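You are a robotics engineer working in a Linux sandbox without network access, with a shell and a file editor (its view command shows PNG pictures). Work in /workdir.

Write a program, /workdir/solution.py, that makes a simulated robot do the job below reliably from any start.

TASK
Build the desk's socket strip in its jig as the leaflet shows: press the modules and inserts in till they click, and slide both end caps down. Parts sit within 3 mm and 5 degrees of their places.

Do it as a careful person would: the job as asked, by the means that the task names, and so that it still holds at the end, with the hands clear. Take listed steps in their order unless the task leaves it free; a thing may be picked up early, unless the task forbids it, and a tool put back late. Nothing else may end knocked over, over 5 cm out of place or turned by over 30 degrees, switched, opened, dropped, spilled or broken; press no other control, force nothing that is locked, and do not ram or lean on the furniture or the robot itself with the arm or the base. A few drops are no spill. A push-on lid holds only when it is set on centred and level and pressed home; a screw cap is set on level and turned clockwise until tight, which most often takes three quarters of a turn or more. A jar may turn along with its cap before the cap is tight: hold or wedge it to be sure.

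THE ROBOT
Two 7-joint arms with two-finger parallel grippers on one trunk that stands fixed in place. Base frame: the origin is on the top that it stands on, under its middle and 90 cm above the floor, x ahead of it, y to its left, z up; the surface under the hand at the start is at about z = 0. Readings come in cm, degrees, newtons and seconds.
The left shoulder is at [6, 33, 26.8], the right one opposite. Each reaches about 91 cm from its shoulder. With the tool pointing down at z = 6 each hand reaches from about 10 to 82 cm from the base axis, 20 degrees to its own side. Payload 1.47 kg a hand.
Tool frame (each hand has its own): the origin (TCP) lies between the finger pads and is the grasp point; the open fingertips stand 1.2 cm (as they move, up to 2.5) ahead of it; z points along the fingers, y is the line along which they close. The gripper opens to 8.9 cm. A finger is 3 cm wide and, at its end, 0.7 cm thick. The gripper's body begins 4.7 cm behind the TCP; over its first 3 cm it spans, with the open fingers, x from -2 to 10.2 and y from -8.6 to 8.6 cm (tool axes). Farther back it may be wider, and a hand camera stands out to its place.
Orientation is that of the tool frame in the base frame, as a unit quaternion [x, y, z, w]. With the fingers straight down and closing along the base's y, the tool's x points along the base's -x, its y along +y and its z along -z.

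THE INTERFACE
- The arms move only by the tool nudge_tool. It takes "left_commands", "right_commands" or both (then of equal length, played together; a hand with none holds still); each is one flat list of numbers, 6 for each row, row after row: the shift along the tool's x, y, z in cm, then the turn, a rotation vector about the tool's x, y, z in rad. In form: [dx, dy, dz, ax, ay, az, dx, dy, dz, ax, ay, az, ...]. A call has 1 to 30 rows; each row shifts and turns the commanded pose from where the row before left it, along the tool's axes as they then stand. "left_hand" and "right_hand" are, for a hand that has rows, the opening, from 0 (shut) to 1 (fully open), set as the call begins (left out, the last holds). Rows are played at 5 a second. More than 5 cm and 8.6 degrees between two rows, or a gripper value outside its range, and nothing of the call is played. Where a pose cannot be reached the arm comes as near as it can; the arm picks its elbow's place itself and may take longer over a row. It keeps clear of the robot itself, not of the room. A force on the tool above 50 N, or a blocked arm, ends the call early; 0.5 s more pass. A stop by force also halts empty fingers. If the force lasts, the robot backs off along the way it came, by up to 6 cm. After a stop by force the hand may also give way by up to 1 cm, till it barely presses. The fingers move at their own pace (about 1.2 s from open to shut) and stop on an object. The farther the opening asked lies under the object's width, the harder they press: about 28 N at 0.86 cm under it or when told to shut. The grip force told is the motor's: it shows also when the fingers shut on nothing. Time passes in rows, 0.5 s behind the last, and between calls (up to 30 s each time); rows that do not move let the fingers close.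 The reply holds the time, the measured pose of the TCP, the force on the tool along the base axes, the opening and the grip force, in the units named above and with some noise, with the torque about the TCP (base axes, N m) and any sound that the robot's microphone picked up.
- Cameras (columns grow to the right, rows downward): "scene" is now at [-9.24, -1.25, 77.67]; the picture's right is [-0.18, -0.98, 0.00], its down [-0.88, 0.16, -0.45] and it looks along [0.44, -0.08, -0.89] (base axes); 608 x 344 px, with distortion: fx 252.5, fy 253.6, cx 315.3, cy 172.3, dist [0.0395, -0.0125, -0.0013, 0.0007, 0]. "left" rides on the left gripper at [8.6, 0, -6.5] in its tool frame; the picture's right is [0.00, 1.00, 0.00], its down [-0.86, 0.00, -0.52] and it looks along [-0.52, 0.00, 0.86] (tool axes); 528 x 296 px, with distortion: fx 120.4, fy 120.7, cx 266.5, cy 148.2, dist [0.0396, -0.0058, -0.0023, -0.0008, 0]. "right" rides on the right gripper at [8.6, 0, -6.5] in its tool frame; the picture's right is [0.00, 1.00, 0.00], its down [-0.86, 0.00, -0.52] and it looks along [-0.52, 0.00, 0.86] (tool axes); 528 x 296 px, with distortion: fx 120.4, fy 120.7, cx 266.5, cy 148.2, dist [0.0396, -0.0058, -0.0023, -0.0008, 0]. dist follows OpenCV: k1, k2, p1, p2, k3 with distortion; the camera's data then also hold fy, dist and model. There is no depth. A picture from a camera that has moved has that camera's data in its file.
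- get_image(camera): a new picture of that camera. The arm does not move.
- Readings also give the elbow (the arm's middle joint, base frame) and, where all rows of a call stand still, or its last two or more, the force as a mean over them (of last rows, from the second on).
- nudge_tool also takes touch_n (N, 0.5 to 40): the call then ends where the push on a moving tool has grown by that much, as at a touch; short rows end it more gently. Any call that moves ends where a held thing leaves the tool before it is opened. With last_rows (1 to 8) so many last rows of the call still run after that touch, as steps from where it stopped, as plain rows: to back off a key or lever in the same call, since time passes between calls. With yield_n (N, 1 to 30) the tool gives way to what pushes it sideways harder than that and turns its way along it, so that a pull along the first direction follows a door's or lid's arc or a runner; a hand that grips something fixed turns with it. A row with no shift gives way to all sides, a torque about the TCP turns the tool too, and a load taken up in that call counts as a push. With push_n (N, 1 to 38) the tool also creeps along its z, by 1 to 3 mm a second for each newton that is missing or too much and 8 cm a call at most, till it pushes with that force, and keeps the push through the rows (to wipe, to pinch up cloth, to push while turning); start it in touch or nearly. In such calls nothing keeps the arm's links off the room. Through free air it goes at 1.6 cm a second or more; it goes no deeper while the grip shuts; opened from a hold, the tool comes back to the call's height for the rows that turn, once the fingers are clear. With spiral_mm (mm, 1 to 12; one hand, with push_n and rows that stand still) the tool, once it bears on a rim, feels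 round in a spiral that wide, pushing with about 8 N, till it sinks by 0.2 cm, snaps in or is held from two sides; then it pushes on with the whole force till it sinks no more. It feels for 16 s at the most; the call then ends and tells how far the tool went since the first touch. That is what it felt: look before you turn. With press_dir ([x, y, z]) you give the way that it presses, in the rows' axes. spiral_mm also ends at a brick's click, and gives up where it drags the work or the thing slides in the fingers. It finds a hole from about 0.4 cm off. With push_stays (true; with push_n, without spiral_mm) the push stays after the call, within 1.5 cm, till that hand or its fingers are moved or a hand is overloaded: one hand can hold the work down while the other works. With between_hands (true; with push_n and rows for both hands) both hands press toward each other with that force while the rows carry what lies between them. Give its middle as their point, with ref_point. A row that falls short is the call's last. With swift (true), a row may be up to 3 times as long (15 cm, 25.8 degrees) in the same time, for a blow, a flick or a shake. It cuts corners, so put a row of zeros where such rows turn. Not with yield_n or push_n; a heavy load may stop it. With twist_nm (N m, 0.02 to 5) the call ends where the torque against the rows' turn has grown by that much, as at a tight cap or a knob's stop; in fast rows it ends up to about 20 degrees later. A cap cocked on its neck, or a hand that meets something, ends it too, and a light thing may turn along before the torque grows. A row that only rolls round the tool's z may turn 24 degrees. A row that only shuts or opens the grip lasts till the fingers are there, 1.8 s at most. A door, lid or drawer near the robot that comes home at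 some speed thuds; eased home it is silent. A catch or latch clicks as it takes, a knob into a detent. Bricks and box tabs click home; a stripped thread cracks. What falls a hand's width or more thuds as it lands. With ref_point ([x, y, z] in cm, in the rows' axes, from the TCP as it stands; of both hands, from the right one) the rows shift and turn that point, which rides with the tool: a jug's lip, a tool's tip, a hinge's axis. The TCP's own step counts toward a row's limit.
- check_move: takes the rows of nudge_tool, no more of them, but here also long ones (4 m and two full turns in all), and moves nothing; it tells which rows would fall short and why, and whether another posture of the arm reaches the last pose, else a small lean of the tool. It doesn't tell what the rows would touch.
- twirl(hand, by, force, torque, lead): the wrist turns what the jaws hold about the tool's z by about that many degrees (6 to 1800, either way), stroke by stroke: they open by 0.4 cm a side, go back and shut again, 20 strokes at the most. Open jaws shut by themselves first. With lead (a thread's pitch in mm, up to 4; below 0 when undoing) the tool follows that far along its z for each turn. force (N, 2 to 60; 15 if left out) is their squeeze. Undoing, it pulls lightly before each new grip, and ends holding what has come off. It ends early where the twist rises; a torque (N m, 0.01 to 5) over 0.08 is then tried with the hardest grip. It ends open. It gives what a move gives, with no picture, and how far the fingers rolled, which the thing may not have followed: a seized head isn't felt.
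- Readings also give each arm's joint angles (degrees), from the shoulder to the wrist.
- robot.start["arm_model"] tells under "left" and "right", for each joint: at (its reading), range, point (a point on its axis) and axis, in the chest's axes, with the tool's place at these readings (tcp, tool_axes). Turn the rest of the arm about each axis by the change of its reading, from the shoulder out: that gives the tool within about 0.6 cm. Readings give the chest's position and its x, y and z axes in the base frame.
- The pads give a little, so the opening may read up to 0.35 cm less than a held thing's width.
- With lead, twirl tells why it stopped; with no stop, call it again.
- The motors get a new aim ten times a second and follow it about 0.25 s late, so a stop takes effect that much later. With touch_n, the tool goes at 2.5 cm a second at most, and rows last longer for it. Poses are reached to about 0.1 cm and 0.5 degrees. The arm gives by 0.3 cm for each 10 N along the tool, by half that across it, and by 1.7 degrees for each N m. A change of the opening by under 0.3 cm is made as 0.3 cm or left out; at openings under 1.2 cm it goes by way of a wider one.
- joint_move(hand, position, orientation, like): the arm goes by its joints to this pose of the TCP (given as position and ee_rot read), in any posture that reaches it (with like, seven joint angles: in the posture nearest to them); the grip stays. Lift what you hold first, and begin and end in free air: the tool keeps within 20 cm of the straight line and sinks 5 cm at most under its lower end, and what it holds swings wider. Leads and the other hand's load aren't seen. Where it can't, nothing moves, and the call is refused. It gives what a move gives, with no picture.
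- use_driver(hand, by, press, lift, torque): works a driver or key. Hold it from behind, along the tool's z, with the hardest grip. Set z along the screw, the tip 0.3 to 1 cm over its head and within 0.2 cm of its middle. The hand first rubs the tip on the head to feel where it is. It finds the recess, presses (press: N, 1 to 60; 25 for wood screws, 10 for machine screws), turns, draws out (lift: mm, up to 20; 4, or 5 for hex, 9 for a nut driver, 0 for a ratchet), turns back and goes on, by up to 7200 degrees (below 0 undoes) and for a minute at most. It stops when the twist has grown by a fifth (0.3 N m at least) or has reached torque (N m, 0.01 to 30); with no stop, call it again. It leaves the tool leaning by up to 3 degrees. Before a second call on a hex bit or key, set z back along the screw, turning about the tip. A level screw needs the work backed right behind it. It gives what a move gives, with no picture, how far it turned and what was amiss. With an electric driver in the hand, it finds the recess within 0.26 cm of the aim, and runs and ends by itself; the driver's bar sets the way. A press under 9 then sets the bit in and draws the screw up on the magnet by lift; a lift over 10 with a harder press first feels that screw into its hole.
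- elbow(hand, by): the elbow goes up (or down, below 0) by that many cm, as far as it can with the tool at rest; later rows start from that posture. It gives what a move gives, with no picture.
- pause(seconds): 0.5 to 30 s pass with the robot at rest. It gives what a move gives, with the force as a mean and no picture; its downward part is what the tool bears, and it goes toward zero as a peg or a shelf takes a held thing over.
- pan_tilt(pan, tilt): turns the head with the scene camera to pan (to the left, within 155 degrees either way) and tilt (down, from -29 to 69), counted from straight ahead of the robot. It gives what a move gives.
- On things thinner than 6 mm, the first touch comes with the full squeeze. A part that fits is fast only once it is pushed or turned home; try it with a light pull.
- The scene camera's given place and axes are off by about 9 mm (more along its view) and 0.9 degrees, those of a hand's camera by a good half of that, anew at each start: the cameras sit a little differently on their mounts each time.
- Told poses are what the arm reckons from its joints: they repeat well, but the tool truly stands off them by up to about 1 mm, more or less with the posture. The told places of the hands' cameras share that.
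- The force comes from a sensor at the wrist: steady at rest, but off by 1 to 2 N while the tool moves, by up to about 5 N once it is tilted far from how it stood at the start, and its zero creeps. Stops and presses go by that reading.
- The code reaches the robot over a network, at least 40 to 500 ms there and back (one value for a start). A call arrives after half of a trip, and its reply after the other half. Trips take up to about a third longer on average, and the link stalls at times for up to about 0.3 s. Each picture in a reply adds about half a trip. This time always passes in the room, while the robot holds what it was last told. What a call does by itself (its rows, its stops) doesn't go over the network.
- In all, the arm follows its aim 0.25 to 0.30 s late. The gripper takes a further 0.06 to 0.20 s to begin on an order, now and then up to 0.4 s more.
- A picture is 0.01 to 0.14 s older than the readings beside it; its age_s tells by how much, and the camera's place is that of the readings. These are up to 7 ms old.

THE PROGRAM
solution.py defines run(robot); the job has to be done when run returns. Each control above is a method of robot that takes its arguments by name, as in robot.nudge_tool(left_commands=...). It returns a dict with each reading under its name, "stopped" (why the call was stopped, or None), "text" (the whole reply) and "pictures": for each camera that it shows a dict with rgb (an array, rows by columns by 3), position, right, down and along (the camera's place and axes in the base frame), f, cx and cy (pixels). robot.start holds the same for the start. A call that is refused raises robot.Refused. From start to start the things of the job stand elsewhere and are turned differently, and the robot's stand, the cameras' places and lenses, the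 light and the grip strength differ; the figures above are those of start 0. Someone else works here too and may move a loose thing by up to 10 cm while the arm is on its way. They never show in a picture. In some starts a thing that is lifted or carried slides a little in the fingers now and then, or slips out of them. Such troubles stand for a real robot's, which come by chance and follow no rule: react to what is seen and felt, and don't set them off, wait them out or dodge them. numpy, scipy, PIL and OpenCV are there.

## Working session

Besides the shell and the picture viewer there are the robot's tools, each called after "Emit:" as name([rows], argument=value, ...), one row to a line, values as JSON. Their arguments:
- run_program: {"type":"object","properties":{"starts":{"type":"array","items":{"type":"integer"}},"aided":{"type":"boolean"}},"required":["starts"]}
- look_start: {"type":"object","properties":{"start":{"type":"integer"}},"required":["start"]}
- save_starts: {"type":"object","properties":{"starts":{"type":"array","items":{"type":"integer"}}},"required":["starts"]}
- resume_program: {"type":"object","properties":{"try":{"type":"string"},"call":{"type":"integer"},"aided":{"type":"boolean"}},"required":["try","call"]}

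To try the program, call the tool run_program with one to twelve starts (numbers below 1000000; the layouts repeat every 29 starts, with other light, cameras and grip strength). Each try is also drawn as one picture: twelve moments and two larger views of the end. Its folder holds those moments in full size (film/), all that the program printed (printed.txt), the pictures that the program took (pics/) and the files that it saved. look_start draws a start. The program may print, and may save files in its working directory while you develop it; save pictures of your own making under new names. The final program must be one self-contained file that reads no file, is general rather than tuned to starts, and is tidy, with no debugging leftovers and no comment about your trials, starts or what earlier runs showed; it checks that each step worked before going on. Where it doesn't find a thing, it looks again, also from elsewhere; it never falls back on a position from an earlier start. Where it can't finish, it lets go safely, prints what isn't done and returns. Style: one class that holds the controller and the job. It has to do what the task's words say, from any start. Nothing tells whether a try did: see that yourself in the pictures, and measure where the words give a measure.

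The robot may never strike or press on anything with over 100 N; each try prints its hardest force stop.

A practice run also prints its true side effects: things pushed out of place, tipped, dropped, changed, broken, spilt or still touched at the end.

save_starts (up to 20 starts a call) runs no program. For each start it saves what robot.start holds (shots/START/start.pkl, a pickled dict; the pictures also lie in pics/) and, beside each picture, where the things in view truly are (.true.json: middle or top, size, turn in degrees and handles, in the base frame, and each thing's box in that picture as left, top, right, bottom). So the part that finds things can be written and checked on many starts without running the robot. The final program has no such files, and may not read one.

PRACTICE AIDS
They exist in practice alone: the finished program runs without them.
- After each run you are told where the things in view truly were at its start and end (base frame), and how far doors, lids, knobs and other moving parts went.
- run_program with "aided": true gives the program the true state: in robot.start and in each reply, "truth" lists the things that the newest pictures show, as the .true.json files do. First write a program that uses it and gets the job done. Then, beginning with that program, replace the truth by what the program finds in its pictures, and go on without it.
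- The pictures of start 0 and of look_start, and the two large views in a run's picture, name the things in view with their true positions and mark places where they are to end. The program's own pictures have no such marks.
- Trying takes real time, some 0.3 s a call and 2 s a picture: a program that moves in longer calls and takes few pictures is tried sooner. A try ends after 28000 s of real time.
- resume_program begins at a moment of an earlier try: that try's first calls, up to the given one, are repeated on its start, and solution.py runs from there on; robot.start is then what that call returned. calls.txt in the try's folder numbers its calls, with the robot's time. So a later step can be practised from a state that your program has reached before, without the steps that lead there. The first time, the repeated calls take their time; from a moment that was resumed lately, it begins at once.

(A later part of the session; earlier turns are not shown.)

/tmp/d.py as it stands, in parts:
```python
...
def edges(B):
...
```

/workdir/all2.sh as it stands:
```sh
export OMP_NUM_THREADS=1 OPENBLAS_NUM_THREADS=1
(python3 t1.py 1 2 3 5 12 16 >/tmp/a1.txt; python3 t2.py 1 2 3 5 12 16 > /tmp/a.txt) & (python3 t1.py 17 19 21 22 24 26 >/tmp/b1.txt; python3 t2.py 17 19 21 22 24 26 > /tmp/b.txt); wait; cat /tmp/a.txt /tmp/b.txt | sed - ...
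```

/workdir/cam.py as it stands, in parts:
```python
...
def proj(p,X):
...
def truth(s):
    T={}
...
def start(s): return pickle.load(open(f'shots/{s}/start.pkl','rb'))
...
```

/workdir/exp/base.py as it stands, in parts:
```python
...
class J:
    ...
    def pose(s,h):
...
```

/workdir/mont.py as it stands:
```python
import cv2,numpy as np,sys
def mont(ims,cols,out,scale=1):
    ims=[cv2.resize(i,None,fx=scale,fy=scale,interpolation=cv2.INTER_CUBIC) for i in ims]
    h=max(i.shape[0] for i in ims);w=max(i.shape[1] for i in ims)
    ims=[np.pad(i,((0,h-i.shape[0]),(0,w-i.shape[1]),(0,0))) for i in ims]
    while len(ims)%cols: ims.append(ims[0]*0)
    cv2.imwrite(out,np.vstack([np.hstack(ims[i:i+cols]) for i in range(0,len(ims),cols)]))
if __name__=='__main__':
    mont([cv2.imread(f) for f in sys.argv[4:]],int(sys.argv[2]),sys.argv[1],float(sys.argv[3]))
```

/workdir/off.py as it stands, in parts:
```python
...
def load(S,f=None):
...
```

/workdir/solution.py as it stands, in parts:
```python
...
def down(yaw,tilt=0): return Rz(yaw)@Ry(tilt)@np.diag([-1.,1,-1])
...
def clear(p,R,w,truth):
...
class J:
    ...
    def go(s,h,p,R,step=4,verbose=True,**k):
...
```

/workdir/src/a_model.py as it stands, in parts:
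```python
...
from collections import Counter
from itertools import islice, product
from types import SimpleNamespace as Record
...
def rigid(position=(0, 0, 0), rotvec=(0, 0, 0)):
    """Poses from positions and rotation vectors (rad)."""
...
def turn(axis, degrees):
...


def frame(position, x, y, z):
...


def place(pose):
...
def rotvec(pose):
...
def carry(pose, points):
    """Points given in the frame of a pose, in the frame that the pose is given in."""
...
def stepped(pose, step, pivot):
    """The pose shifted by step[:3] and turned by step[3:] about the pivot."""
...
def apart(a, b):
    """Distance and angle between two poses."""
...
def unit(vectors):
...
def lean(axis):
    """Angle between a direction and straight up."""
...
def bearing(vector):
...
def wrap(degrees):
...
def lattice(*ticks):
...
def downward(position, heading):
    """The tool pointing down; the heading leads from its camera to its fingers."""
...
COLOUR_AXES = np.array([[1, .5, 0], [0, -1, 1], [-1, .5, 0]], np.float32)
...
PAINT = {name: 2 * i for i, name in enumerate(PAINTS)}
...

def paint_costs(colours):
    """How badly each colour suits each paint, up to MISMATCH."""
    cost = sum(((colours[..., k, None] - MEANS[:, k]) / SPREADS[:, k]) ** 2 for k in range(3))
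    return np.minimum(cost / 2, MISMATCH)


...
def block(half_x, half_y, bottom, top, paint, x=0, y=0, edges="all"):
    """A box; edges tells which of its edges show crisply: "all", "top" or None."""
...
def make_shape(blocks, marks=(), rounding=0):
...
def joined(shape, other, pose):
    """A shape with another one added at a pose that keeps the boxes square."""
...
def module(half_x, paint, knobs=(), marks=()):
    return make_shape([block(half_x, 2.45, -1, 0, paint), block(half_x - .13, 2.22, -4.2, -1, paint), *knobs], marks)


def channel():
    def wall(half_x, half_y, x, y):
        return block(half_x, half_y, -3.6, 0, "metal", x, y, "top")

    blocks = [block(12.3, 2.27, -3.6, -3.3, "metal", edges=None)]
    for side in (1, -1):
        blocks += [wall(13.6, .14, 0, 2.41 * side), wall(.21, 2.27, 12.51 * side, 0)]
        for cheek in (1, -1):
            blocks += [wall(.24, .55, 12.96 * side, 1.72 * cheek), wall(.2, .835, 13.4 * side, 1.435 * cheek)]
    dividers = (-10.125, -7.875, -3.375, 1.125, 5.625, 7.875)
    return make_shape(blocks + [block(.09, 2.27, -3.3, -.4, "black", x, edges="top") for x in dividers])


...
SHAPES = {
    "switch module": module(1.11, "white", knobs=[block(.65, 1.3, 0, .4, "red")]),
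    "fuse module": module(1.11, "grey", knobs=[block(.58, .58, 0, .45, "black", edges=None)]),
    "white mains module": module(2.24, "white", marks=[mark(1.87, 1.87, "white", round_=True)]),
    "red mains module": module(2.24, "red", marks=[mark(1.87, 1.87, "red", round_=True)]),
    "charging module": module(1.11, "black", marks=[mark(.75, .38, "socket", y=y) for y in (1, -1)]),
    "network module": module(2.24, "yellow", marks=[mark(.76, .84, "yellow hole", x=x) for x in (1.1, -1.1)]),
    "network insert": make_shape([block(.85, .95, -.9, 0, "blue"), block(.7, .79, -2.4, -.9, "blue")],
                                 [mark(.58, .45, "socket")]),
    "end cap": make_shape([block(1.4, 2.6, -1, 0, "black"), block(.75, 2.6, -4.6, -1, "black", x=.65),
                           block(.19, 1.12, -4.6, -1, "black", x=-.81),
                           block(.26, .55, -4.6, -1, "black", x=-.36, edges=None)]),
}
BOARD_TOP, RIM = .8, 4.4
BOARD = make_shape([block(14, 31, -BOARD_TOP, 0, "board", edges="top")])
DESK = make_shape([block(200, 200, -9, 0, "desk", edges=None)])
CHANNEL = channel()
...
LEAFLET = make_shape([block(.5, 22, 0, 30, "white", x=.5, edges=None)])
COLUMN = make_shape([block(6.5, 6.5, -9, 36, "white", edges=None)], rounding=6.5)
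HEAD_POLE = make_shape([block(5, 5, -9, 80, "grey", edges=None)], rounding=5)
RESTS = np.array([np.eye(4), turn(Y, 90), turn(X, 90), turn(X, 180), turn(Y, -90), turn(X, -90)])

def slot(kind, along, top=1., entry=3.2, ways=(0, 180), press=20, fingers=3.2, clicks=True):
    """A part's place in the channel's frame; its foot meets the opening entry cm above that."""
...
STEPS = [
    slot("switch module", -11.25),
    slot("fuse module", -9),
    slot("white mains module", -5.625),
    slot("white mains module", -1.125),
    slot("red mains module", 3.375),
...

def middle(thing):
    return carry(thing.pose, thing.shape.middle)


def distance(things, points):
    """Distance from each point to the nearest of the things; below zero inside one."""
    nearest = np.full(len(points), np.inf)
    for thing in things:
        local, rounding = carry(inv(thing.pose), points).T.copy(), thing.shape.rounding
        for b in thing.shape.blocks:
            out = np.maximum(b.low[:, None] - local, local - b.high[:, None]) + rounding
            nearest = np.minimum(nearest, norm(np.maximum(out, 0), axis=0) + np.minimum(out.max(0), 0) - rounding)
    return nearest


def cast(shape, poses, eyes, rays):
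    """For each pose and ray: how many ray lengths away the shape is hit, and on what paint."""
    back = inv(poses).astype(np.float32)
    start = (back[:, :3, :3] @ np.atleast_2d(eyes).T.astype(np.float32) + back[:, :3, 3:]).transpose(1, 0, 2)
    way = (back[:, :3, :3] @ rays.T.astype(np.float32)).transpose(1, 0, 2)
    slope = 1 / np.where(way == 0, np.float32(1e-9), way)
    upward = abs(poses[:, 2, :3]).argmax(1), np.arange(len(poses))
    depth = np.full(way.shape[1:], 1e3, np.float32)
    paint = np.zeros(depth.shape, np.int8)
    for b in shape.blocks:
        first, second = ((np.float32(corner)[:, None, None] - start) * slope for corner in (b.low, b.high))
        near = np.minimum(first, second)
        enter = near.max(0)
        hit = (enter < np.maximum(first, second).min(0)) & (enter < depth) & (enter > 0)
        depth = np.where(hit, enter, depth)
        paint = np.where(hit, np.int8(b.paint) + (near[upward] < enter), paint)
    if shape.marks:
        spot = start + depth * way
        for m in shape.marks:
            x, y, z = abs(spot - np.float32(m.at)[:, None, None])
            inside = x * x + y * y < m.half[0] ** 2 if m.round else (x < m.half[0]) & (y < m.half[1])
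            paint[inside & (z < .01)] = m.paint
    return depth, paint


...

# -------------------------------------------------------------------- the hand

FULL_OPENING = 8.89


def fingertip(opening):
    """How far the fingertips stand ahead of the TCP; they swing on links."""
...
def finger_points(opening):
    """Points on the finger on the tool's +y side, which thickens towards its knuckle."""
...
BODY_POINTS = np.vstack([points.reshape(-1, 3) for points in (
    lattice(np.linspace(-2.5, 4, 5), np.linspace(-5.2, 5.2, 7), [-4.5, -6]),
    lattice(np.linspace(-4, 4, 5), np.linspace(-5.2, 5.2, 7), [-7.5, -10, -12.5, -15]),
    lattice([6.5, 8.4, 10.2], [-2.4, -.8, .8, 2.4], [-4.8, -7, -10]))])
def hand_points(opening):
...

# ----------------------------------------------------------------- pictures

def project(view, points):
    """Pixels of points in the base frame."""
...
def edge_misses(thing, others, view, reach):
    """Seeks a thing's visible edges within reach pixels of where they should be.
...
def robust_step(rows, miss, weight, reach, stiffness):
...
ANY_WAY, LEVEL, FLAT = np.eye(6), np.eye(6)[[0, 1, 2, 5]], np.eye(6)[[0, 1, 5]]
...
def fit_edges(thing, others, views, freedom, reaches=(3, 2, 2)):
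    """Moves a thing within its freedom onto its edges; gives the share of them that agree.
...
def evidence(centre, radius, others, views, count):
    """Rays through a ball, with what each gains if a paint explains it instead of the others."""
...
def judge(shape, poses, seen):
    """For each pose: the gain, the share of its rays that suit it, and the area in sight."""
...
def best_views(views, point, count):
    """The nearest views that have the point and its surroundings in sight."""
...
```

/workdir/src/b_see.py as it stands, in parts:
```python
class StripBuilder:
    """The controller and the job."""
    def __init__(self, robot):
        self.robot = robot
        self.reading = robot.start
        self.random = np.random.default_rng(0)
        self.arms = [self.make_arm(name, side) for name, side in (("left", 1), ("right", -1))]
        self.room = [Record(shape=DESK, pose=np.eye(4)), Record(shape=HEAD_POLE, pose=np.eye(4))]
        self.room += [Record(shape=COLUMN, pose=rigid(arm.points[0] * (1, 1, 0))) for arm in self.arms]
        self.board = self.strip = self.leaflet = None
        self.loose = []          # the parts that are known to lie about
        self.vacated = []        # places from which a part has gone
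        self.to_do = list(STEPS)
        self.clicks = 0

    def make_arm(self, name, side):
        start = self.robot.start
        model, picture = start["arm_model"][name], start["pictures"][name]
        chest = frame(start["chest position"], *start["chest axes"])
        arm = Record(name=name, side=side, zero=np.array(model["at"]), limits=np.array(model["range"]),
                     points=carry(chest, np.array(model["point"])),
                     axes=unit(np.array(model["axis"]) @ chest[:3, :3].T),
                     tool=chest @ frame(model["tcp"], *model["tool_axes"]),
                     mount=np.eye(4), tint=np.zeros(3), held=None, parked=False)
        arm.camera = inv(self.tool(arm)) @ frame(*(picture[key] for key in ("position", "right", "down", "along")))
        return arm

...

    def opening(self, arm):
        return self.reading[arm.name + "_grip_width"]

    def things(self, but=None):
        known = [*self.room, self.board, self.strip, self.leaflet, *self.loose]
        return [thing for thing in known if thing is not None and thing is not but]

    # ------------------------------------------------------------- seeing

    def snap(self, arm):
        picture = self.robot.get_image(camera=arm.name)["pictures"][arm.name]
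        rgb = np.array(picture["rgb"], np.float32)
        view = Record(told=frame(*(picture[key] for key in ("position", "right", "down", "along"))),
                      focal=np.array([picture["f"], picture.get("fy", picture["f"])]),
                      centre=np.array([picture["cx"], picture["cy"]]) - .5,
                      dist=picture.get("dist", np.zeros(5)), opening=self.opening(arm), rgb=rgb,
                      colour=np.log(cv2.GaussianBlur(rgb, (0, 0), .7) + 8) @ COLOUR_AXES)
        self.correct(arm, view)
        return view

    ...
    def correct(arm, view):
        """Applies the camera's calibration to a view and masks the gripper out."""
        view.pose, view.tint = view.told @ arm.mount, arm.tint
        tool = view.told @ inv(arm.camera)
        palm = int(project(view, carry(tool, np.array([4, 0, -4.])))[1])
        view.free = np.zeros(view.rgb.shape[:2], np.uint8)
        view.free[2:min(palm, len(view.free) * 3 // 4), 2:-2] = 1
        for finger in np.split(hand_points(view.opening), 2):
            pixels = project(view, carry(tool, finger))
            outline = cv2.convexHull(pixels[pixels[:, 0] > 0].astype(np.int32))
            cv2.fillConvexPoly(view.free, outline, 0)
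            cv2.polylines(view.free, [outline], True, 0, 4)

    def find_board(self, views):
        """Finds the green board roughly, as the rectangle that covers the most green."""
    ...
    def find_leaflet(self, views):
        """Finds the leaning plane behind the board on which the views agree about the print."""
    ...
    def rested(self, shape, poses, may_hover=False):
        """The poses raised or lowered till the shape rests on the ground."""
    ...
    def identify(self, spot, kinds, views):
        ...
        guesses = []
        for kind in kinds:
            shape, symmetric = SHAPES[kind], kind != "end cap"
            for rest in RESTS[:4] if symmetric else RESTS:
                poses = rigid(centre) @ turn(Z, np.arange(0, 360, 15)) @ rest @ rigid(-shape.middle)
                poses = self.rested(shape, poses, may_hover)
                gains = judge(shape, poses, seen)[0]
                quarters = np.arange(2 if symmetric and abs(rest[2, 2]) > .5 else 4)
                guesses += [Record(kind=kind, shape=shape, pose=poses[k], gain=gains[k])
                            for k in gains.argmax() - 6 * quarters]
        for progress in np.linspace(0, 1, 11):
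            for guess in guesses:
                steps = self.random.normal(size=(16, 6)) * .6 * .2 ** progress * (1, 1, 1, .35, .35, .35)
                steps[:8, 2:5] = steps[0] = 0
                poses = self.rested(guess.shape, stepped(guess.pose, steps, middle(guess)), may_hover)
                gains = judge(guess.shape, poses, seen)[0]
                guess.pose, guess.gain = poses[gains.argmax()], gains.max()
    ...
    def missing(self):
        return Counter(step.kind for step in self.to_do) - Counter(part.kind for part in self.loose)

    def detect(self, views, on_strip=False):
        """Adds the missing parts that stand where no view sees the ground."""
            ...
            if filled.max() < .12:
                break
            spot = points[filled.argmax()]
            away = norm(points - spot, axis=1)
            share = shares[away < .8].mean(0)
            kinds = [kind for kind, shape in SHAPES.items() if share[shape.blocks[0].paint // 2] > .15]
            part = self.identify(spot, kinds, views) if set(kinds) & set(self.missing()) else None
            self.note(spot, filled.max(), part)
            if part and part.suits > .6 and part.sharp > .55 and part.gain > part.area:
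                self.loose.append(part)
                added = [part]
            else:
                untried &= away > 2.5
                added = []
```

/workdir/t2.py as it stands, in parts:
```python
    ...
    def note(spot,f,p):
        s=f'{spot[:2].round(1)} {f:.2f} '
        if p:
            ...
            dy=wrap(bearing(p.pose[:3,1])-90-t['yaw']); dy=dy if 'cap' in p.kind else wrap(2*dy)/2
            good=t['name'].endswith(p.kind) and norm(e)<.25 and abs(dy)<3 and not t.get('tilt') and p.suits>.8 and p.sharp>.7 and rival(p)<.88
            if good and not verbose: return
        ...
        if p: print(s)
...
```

```bash
cd /workdir && cat >> off.py <<'EOF'
def crops(b,V,p,n=6,size=280,edges=True,others=None):
    out=[]
    for v in best_views(V,middle(p),n):
        q=project(v,carry(p.pose,p.shape.edges[:,:3])); u=(q.max(0)+q.min(0))/2; r=np.ptp(q,axis=0).max()*.62; sc=size/2/r; M=np.array([[1/sc,0,u[0]-r],[0,1/sc,u[1]-r]])
        im=cv2.warpAffine(np.clip(np.sqrt(v.rgb[:,:,::-1]/200)*255,0,255).astype(np.uint8),M,(size,size),flags=cv2.INTER_CUBIC|cv2.WARP_INVERSE_MAP)
        if edges:
            P,s,m,w=edge_misses(p,others or b.things(p),v,2)[:4]; Q=P+s/(s*s).sum(1)[:,None]*m[:,None]
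            f=lambda q: tuple(int(round(x)) for x in (q-u+r)*sc)
            for q,q2,mm,ww in zip(project(v,P),project(v,Q),m,w):
                c=(0,255,0) if ww>0 and abs(mm)<.6 else (0,0,255) if ww>0 else (255,0,255); cv2.circle(im,f(q),1,c,-1)
                if ww>0: cv2.line(im,f(q),f(q2),c)
        cv2.putText(im,v.arm.name[0],(3,15),0,.5,(255,0,0)); out.append(im)
    return out+[np.zeros((size,size,3),np.uint8)]*(n-len(out))
EOF
python3 -c "
from off import *
I=[]
for S,xy in [(1,(16,-13)),(2,(22,24.7)),(2,(16,-7)),(17,(15,22)),(1,(30.6,17))]:
    b,V=pickle.load(open(f'/tmp/d{S}.pkl','rb')); p=[p for p in b.loose if norm(middle(p)[:2]-xy)<2][0]
    print(*map(desc,p.rivals[:4]),'',sep='\n'); I+=crops(b,V,p)
mont(I,6,'/tmp/m.png')"
```

```text
end cap   [ 16.3  -12.92   2.99] yaw -13 lean 0 g501 g/a 3.3 su 0.90 sh 0.65
charging  [ 16.7  -12.97   3.24] yaw -193 lean 0 g472 g/a 3.8 su 0.95 sh 0.46
charging  [ 16.47 -12.86   3.24] yaw -202 lean 0 g462 g/a 3.8 su 0.95 sh 0.35
end cap   [ 16.89 -13.02   3.27] yaw -199 lean 13 g459 g/a 3.0 su 0.87 sh 0.38

charging  [22.23 24.8   3.32] yaw 20 lean 0 g465 g/a 3.9 su 0.96 sh 0.45
end cap   [21.95 24.69  3.12] yaw 21 lean 0 g485 g/a 3.3 su 0.90 sh 0.67
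charging  [22.44 24.36  3.36] yaw -161 lean 89 g442 g/a 3.7 su 0.96 sh 0.46
end cap   [22.05 24.69  3.1 ] yaw -158 lean 0 g395 g/a 2.7 su 0.82 sh 0.47

end cap   [16.2  -6.74  1.27] yaw -5 lean 87 g502 g/a 3.1 su 0.89 sh 0.68
charging  [16.38 -6.34  1.73] yaw 84 lean 93 g487 g/a 3.5 su 0.93 sh 0.52
charging  [16.14 -6.5   1.68] yaw -8 lean 101 g491 g/a 3.4 su 0.93 sh 0.55
end cap   [16.22 -6.75  1.26] yaw -186 lean 93 g496 g/a 2.9 su 0.86 sh 0.71

charging  [15.31 21.73  1.66] yaw -2 lean 99 g469 g/a 3.0 su 0.89 sh 0.54
charging  [15.33 21.86  1.6 ] yaw -91 lean 101 g456 g/a 3.0 su 0.88 sh 0.52
charging  [15.53 21.58  1.78] yaw -180 lean 85 g469 g/a 3.0 su 0.89 sh 0.52
charging  [15.32 21.63  1.67] yaw -266 lean 82 g461 g/a 3.0 su 0.89 sh 0.46

fuse modu [30.58 17.21  3.16] yaw -230 lean 0 g427 g/a 3.8 su 0.95 sh 0.59
fuse modu [30.52 17.09  2.82] yaw -51 lean 178 g344 g/a 3.1 su 0.83 sh 0.37
fuse modu [30.56 17.2   2.91] yaw -236 lean 88 g353 g/a 3.2 su 0.88 sh 0.40
fuse modu [30.68 17.15  2.89] yaw 18 lean 89 g338 g/a 3.2 su 0.88 sh 0.39
```

View /tmp/m.png

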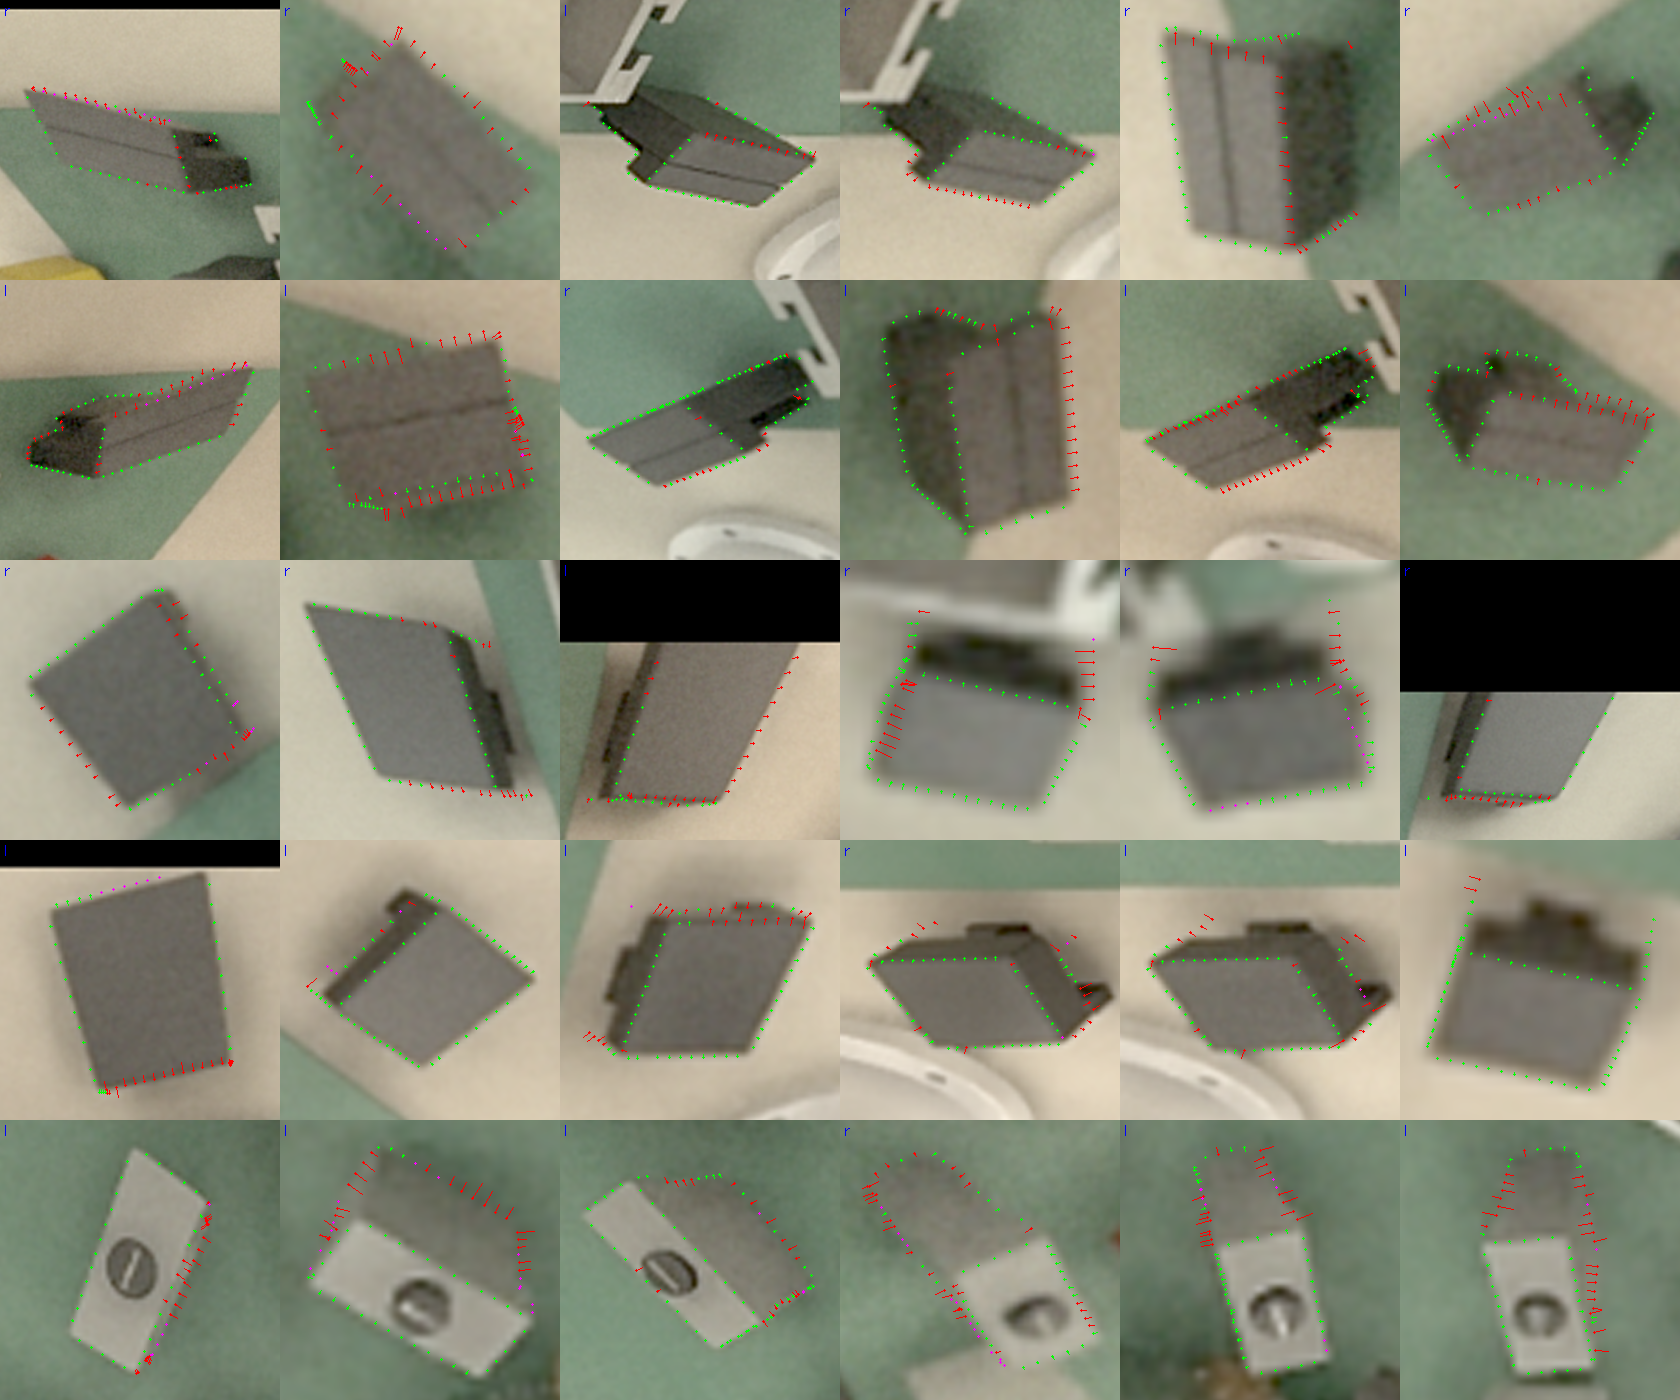

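```bash
cd /workdir && python3 - <<'EOF'
s=open('src/a_model.py').read()
s=s.replace('''def paint_costs(''','''def colours_of(rgb):
    """The colour at each pixel; one on a blurred border takes that of the nearer side."""
    soft = cv2.GaussianBlur(rgb, (0, 0), .7)
    steep = np.log(cv2.GaussianBlur(norm(np.gradient(soft, axis=(0, 1)), axis=(0, 3)), (0, 0), .7) + 3)
    rows, columns = np.float32(np.indices(steep.shape) - np.clip(7 * np.array(np.gradient(steep)), -1.5, 1.5))
    return np.log(cv2.remap(soft, columns, rows, cv2.INTER_LINEAR) + 8) @ COLOUR_AXES


def paint_costs(''')
open('src/a_model.py','w').write(s)
s=open('src/b_see.py').read()
s=s.replace("colour=np.log(cv2.GaussianBlur(rgb, (0, 0), .7) + 8) @ COLOUR_AXES)","colour=colours_of(rgb))").replace("part.sharp > .55","part.sharp > .47")
open('src/b_see.py','w').write(s)
s=open('t2.py').read().replace("p.sharp>.7 and","p.sharp>.55 and"); open('t2.py','w').write(s)
EOF
bash all2.sh | grep -v "network"
cat > t4.py <<'EOF'
from off import *
A={}
for S in [1,2,3,5,12,16,17,19,21,22,24,26]:
    b,V=pickle.load(open(f'/tmp/d{S}.pkl','rb')); b.strip.kind='ch'; b.board.kind='board'
    for p in b.loose+[b.strip]:
        if lean(p.pose[:3,2])>30: continue
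        for v in best_views(V,middle(p),6):
            P,s,m,w=edge_misses(p,b.things(p),v,2); L=carry(inv(p.pose),P); sl=s@p.pose[:3,:3]; cols={}
            for k in range(3):
                sym=k==1 or (k==0 and p.kind!='end cap')
                vals={round(abs(x) if sym else x,3) for bl in p.shape.blocks for x in (bl.low[k],bl.high[k])}
                for x in vals:
                    if k==2 and x==0: continue
                    cols['xyz'[k],x]=(abs((abs(L[:,k]) if sym else L[:,k])-x)<1e-3)*sl[:,k]*(np.sign(L[:,k]) if sym else 1)
            r=unit(middle(p)-place(v.pose)); e1=unit(np.cross(r,X)); N=s@np.array([e1,np.cross(r,e1)]).T
            A.setdefault(p.kind,[]).append((cols,N,m,w))
for k,R in A.items():
    keys=sorted(R[0][0]); x=np.zeros(len(keys))
    for it in range(8):
        H=np.eye(len(keys))*200; g=np.zeros(len(keys))
        for cols,N,m,w in R:
            J=np.array([cols[c] for c in keys]).T; t=robust_step(N,m-J@x,w,2,np.ones(2)); ww=w/(1+((m-J@x-N@t)/.5)**2)
            Pj=np.diag(ww)-(N.T*ww).T@np.linalg.solve(N.T*ww@N+np.eye(2),N.T*ww); H+=J.T@Pj@J; g+=J.T@Pj@m
        x=np.linalg.solve(H,g)
    print(k,' '.join(f'{a}{c}:{d:+.2f}' for (a,c),d in zip(keys,x)))
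EOF
python3 t4.py; python3 -c "
import cam
print({t['name']:t['size'] for t in cam.truth(25) if 'size' in t})"
```

```text
== 1
missing {} 6.8
== 2
0.87 end cap [16.22 -6.75 1.26] yaw -186 lean 93 g578 g/a 3.4 su 0.90 sh 0.70 | witch module [-11.6 6.8 -1.8] 111 0 rival 0.98
0.65 fuse modu [44.19 16.93 3.14] yaw 0 lean 0 g453 g/a 3.6 su 0.92 sh 0.52 | fuse module [-0. 0. 0.] 0 0 rival 0.58
missing {} 7.2
== 3
0.78 end cap [50.4 19.36 1.51] yaw -18 lean 91 g423 g/a 3.1 su 0.88 sh 0.85 | nnel end cap [-0.1 -0. 0.1] 123 90 rival 0.61
missing {} 6.4
== 5
0.67 end cap [ 37.58 -32.77 2.83] yaw -194 lean 12 g504 g/a 3.3 su 0.92 sh 0.81 | nnel end cap [-0. -0.1 0. ] 1 12 rival 0.65
missing {} 7.2
== 12
0.83 end cap [28.82 25.95 1.22] yaw -83 lean 87 g577 g/a 3.3 su 0.92 sh 0.82 | nnel end cap [-0.1 -0.1 -0.1] 0 85 rival 0.82
missing {} 6.6
== 16
0.74 end cap [ 14.27 -10.99 2.3 ] yaw 39 lean 0 g630 g/a 3.4 su 0.93 sh 0.78 | trip channel [-12.2 -1. -0.3] 129 0 rival 0.68
missing {'white mains module': 1} 5.0
== 17
0.83 end cap [15.32 21.61 1.27] yaw 3 lean 87 g591 g/a 3.4 su 0.92 sh 0.85 | nnel end cap [ 0.1 0. -0. ] 1 85 rival 0.82
missing {} 7.1
== 19
0.83 charging [44.54 24.17 1.09] yaw -0 lean 89 g478 g/a 3.6 su 0.93 sh 0.95 | rging module [-0.1 0.1 -0. ] -0 88 rival 0.81
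missing {} 5.9
== 21
0.82 charging [49.56 12.04 1.45] yaw 2 lean 77 g464 g/a 3.4 su 0.95 sh 0.93 | rging module [-0. -0.2 0.1] -0 76 rival 0.71
0.67 fuse modu [40.81 3.4 3.14] yaw 17 lean 0 g537 g/a 3.9 su 0.93 sh 0.53 | fuse module [ 0. -0.1 0. ] -0 0 rival 0.62
missing {} 6.6
== 22
0.43 end cap [22.45 22.83 2.89] yaw -182 lean 12 g336 g/a 2.6 su 0.85 sh 0.67 | nnel end cap [-0.1 0. 0.1] -0 12 rival 0.70
missing {} 6.6
== 24
0.64 end cap [ 33.07 -27.73 2.86] yaw -146 lean 12 g474 g/a 3.4 su 0.92 sh 0.88 | nnel end cap [0.2 0.1 0.1] 0 11 rival 0.53
missing {} 7.1
== 26
missing {} 5.4
white mains module x2.11:-0.01 x2.24:-0.00 y2.22:-0.02 y2.45:+0.00 z-4.2:+0.08 z-1.0:+0.05
red mains module x2.11:-0.06 x2.24:-0.00 y2.22:-0.05 y2.45:+0.00 z-4.2:+0.07 z-1.0:+0.06
network module x2.11:-0.02 x2.24:-0.01 y2.22:-0.03 y2.45:-0.00 z-4.2:+0.07 z-1.0:+0.05
end cap x-1.4:+0.07 x-1.0:-0.02 x-0.62:-0.02 x-0.1:+0.02 x1.4:-0.06 y0.55:+0.00 y1.12:-0.01 y2.6:-0.05 z-4.6:+0.12 z-1.0:+0.06
fuse module x0.58:+0.00 x0.98:-0.03 x1.11:-0.02 y0.58:+0.00 y2.22:-0.05 y2.45:-0.02 z-4.2:-0.00 z-1.0:+0.02 z0.45:+0.00
charging module x0.98:-0.04 x1.11:-0.03 y2.22:-0.04 y2.45:-0.04 z-4.2:+0.09 z-1.0:+0.06
switch module x0.65:-0.05 x0.98:-0.01 x1.11:-0.00 y1.3:-0.06 y2.22:-0.02 y2.45:-0.01 z-4.2:+0.09 z-1.0:+0.04 z0.4:+0.01
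network insert x0.7:-0.00 x0.85:-0.00 y0.79:-0.01 y0.95:-0.01 z-2.4:+0.05 z-0.9:+0.01
ch x1.035:+0.04 x1.215:-0.12 x3.285:+0.10 x3.465:-0.02 x5.535:+0.01 x5.715:-0.16 x7.785:+0.03 x7.965:-0.11 x10.035:+0.03 x10.215:+0.07 x12.3:-0.00 x12.72:-0.01 x13.2:-0.01 x13.6:+0.01 y0.6:+0.01 y1.17:+0.02 y2.27:-0.00 y2.55:+0.05 z-3.6:+0.00 z-3.3:+0.00 z-0.4:-0.04
{'channel end cap': [2.8, 5.2, 4.6], 'switch module': [2.2, 4.9, 4.6], 'fuse module': [2.2, 4.9, 4.6], 'white mains module': [4.5, 4.9, 4.2], 'red mains module': [4.5, 4.9, 4.2], 'charging module': [2.2, 4.9, 4.2], 'network module': [4.5, 4.9, 4.2], 'network insert': [1.7, 1.9, 2.4], 'green assembly board': [62.0, 28.0, 2.2], 'socket strip channel': [27.2, 7.6, 3.6], 'socket strip leaflet': [42.0, 19.3, 26.5]}
```

```bash
cd /workdir && python3 - <<'EOF'
s=open('src/a_model.py').read()
s=s.replace("block(half_x, 2.45, -1, 0, paint), block(half_x - .13, 2.22, -4.2, -1, paint)","block(half_x, 2.45, -1, 0, paint), block(half_x - .16, 2.19, -4.15, -1, paint)")
s=s.replace('''block(1.4, 2.6, -1, 0, "black"), block(.75, 2.6, -4.6, -1, "black", x=.65),
                           block(.19, 1.12, -4.6, -1, "black", x=-.81),
                           block(.26, .55, -4.6, -1, "black", x=-.36, edges=None)''','''block(1.34, 2.56, -1, 0, "black"), block(.72, 2.56, -4.52, -1, "black", x=.62),
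                           block(.19, 1.12, -4.52, -1, "black", x=-.81),
                           block(.26, .55, -4.52, -1, "black", x=-.36, edges=None)''')
s=s.replace("wall(13.6, .14, 0, 2.41 * side)","wall(13.6, .16, 0, 2.43 * side)").replace("block(.7, .79, -2.4,","block(.7, .79, -2.36,").replace("block(.65, 1.3, 0, .4","block(.61, 1.25, 0, .4")
a=s.index('def distance('); b=s.index('def cast(')
s=s[:a]+'''def distance(things, points, limit=10.):
    """Distance from each point to the nearest of the things, up to a limit; below zero inside one."""
    nearest = np.full(len(points), limit)
    for thing in things:
        offset, rounding = points - middle(thing), thing.shape.rounding
        near = np.flatnonzero(np.einsum("ij,ij->i", offset, offset) < (thing.shape.radius + limit) ** 2)
        local = carry(inv(thing.pose), points[near]).T.copy()
        for b in thing.shape.blocks if len(near) else []:
            out = np.maximum(b.low[:, None] - local, local - b.high[:, None]) + rounding
            gap = norm(np.maximum(out, 0), axis=0) + np.minimum(out.max(0), 0) - rounding
            nearest[near] = np.minimum(nearest[near], gap)
    return nearest


'''+s[b:]
s=s.replace('''RESTS = np.array''','''FENCE = make_shape([block(50, 100, -9, 30, "white", x=77, edges=None)]
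                   + [block(50, 50, -9, 28, "white", x=58, y=y, edges=None) for y in (103, -103)])
RESTS = np.array''')
s=s.replace('''# ----------------------------------------------------------------- pictures
''','''def chain(arm, joints):
    """For rows of joint angles: the tool's pose, a point on each joint's axis, and that axis."""
    pose, points, axes = np.eye(4), [], []
    for angle, point, axis in zip(np.radians(joints - arm.zero).T, arm.points, arm.axes):
        pose = pose @ rigid(point, np.outer(angle, axis)) @ rigid(-point)
        points.append(carry(pose, point)[:, 0])
        axes.append(pose[:, :3, :3] @ axis)
    return pose @ arm.tool, np.stack(points, 1), np.stack(axes, 1)


def solve(arm, goals):
    """Elbow-up joint angles for tool poses, and how awkward they are (inf if out of reach)."""
    goals = np.reshape(goals, (-1, 4, 4))
    azimuth = bearing(place(goals) - 20 * goals[:, :3, 2] - arm.points[0])
    joints = np.tile([0, 10, 0, 120, 0, 50, 0.], (len(goals), 1))
    joints[:, 0] = -arm.side * azimuth
    joints[:, 6] = arm.side * wrap(bearing(goals[:, :3, 1]) + 90 - azimuth)
    for _ in range(25):
        tools, points, axes = chain(arm, joints)
        error = np.c_[(place(goals) - place(tools)) / 30, rotvec(goals @ inv(tools))]
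        reached = norm(error, axis=1) < 1e-3
        if reached.all():
            break
        rates = np.concatenate([np.cross(axes, place(tools)[:, None] - points) / 30, axes], -1)
        rates[:, 2] = 0
        damped = rates.transpose(0, 2, 1) @ rates + 1e-3 * np.eye(6)
        step = np.degrees(rates @ np.linalg.solve(damped, error[..., None]))[..., 0]
        joints += step / np.maximum(abs(step).max(1, keepdims=True) / 20, 1)
    joints[:, 6] = wrap(joints[:, 6])
    spare = np.minimum(joints - arm.limits[:, 0], arm.limits[:, 1] - joints).min(1)
    straight = np.minimum(joints[:, 3] - 35, abs(joints[:, 5]))
    strain = np.maximum(20 - spare, 0) / 10 + np.maximum(25 - straight, 0) / 10
    return joints, np.where(reached & (spare > 5), strain, np.inf)


def outline(opening, load=None):
    """Points on the hand and on its load, in the tool's frame, with the room that each needs."""
    points = [BODY_POINTS, hand_points(opening)] + ([carry(load.pose, load.shape.edges[:, :3])] if load else [])
    points = np.vstack(points)
    return points, .6 * (np.arange(len(points)) < len(BODY_POINTS))


def hand_gap(things, tools, opening, load=None):
    """For each pose of the tool, how near the hand comes to the things."""
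    points, room = outline(opening, load)
    gaps = distance(things, carry(tools.reshape(-1, 4, 4), points).reshape(-1, 3), 3.)
    return (gaps.reshape(-1, len(points)) - room).min(1)


def wrist_gap(things, arm, joints):
    """For each row of joint angles, how near the wrist and the forearm come to the things."""
    tools, points, _ = chain(arm, joints)
    balls = np.concatenate([carry(tools, np.outer([-17, -21, -25], Z)), points[:, 5:6],
                            .7 * points[:, 5:6] + .3 * points[:, 3:4]], 1)
    gaps = distance([thing for thing in things if thing is not arm.column], balls.reshape(-1, 3))
    return (gaps.reshape(len(joints), -1) - [5, 5, 5, 7.5, 6.5]).min(1)


def raised(tools, opening, load=None, way=Z):
    """The tool moved along a way till all of the hand and its load is at the travelling height."""
    lowest = carry(tools, outline(opening, load)[0])[..., 2].min(-1)
    return rigid(np.multiply.outer(np.maximum(TRAVEL_HEIGHT - lowest, 0) / way[2], way)) @ tools


# ----------------------------------------------------------------- pictures
''').replace("FULL_OPENING = 8.89\n","FULL_OPENING = 8.89\nTRAVEL_HEIGHT = 8.2\nNARROW, WIDE = .6, 1.4       # how much wider than a part the fingers open around it\n").replace("-------------------------------------------------------------------- the hand","----------------------------------------------------------- hand and arm")
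open('src/a_model.py','w').write(s)
s=open('src/b_see.py').read()
s=s.replace("        self.room += [Record(shape=COLUMN, pose=rigid(arm.points[0] * (1, 1, 0))) for arm in self.arms]\n","        self.room += [arm.column for arm in self.arms]\n")
s=s.replace("        arm.camera = inv(","        arm.column = Record(shape=COLUMN, pose=rigid(arm.points[0] * (1, 1, 0)))\n        arm.camera = inv(")
s=s.replace("        self.to_do = list(STEPS)\n","        self.failed = []         # arms and tool poses that did not work out\n        self.done = []           # the steps whose parts are home\n")
s=s.replace("Counter(step.kind for step in self.to_do)","Counter(step.kind for step in self.to_do())")
s=s.replace("outline = cv2","hull = cv2").replace("view.free, outline, 0","view.free, hull, 0").replace("[outline], True","[hull], True")
s=s.replace('''    # ------------------------------------------------------------- seeing
''','''    def obstacles(self, but=None):
        """The things, and a fence around the board that keeps the hands off the rest of the desk."""
        return self.things(but) + ([Record(shape=FENCE, pose=self.board.pose)] if self.board else [])

    def to_do(self):
        return [step for step in STEPS if not any(step is done for done in self.done)]

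    # ------------------------------------------------------------- seeing
''')
s=s.replace("Record(kind=kind, shape=shape, pose=poses[k], gain=gains[k])","Record(kind=kind, shape=shape, pose=poses[k], gain=gains[k], studied=False)")
s+='''
    def forget(self, part):
        self.loose = [other for other in self.loose if other is not part]

    def has_gone(self, part, views, others):
        """Whether the views have a part's place in sight and show something else there."""
        views = [view for view in best_views(views, middle(part), 3) if norm(place(view.pose) - middle(part)) < 35]
        if not views:
            return False
        seen = evidence(middle(part), part.shape.radius, others, views, 400)
        _, (suits,), (area,) = judge(part.shape, part.pose[None], seen)
        self.note("gone?", part.kind, suits, area) if suits < .7 and area > 1 else 0
        return area > .6 * part.shape.radius ** 2 and suits < .5

    def review(self, views):
        """Forgets the parts that are no longer where they were."""
        for part in [part for part in self.loose if self.has_gone(part, views, self.things(part))]:
            self.forget(part)
            self.vacated.append(middle(part))

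    def see_load(self, arm):
        """Takes a picture of the held part and follows it if it has slid or turned between the pads."""
        self.check_grip(arm)
        view, tool, load = self.snap(arm), self.tool(arm), arm.held
        freedom = np.array([np.r_[tool[:3, 0], 0, 0, 0], np.r_[tool[:3, 2], 0, 0, 0], np.r_[0, 0, 0, tool[:3, 1]]])
        expected = Record(shape=load.shape, pose=tool @ load.pose)
        seen = evidence(middle(expected), load.shape.radius + 1.5, self.things(), [view], 1500)
        slid = Record(**vars(expected))
        for size in np.geomspace(.7, .08, 7):
            steps = self.random.normal(size=(80, 3)) * size * (1, 1, .5)
            steps[0] = 0
            poses = stepped(slid.pose, steps @ freedom, place(slid.pose))
            slid.pose = poses[judge(load.shape, poses, seen)[0].argmax()]
        for guess, favour in ((expected, 1.15), (slid, 1)):
            sharp = fit_edges(guess, self.things(), [view], freedom)
            guess.merit = favour * sharp * judge(load.shape, guess.pose[None], seen)[0][0]
            self.note("load", sharp, guess.merit, (place(inv(tool) @ guess.pose) - place(load.pose)), np.degrees(rotvec(inv(tool) @ guess.pose @ inv(load.pose))))
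        pose = inv(tool) @ max(expected, slid, key=lambda guess: guess.merit).pose
        shift, angle = apart(pose, load.pose)
        if shift > .2 or angle > 3:
            load.pose = pose
        return view
'''
open('src/b_see.py','w').write(s)
EOF
cat > src/c_move.py <<'EOF'

    # ------------------------------------------------------------- moving

    def nudge(self, arm, rows, **options):
        """Plays rows and counts the clicks; tells whether the call ended early."""
        self.reading = self.robot.nudge_tool(**{arm.name + "_commands": np.ravel(rows).tolist()}, **options)
        self.clicks += any(line.startswith("heard") and ("snap" in line or "click" in line)
                           for line in self.reading["text"].splitlines())
        return bool(self.reading["stopped"])

    def glide(self, arm, goal, stride=2., **options):
        """Moves the tool in a straight line; tells whether it was stopped."""
        here = self.tool(arm)
        length, angle = apart(here, goal)
        count = int(np.clip(np.ceil(max(length / stride, angle / 6)), 1, 30))
        step = np.r_[place(goal) - place(here), rotvec(goal @ inv(here))]
        poses = stepped(here, np.outer(np.linspace(0, 1, count + 1), step), place(here))
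        moves = inv(poses[:-1]) @ poses[1:]
        return self.nudge(arm, np.c_[place(moves), rotvec(moves)], **options)

    def set_fingers(self, arm, opening):
        if abs(opening - self.opening(arm)) > .15:
            self.nudge(arm, np.zeros(6), **{arm.name + "_hand": float(min(opening / FULL_OPENING, 1))})

    def lift(self, arm, way=Z):
        """Rises to the travelling height."""
        goal = raised(self.tool(arm), self.opening(arm), arm.held, way)
        if apart(self.tool(arm), goal)[0] > .3:
            self.glide(arm, goal, **({"touch_n": 18} if arm.held else {}))

    def way_is_free(self, arm, postures):
        """Whether the arm stays off everything while its joints turn evenly through the postures."""
        joints = np.vstack([np.linspace(a, b, int(abs(b - a).max() / 4) + 2) for a, b in zip(postures, postures[1:])])
        tall = [thing for thing in self.obstacles() if thing.shape.high[2] > RIM]
        tall.append(Record(shape=DESK, pose=rigid(5.8 * Z)))
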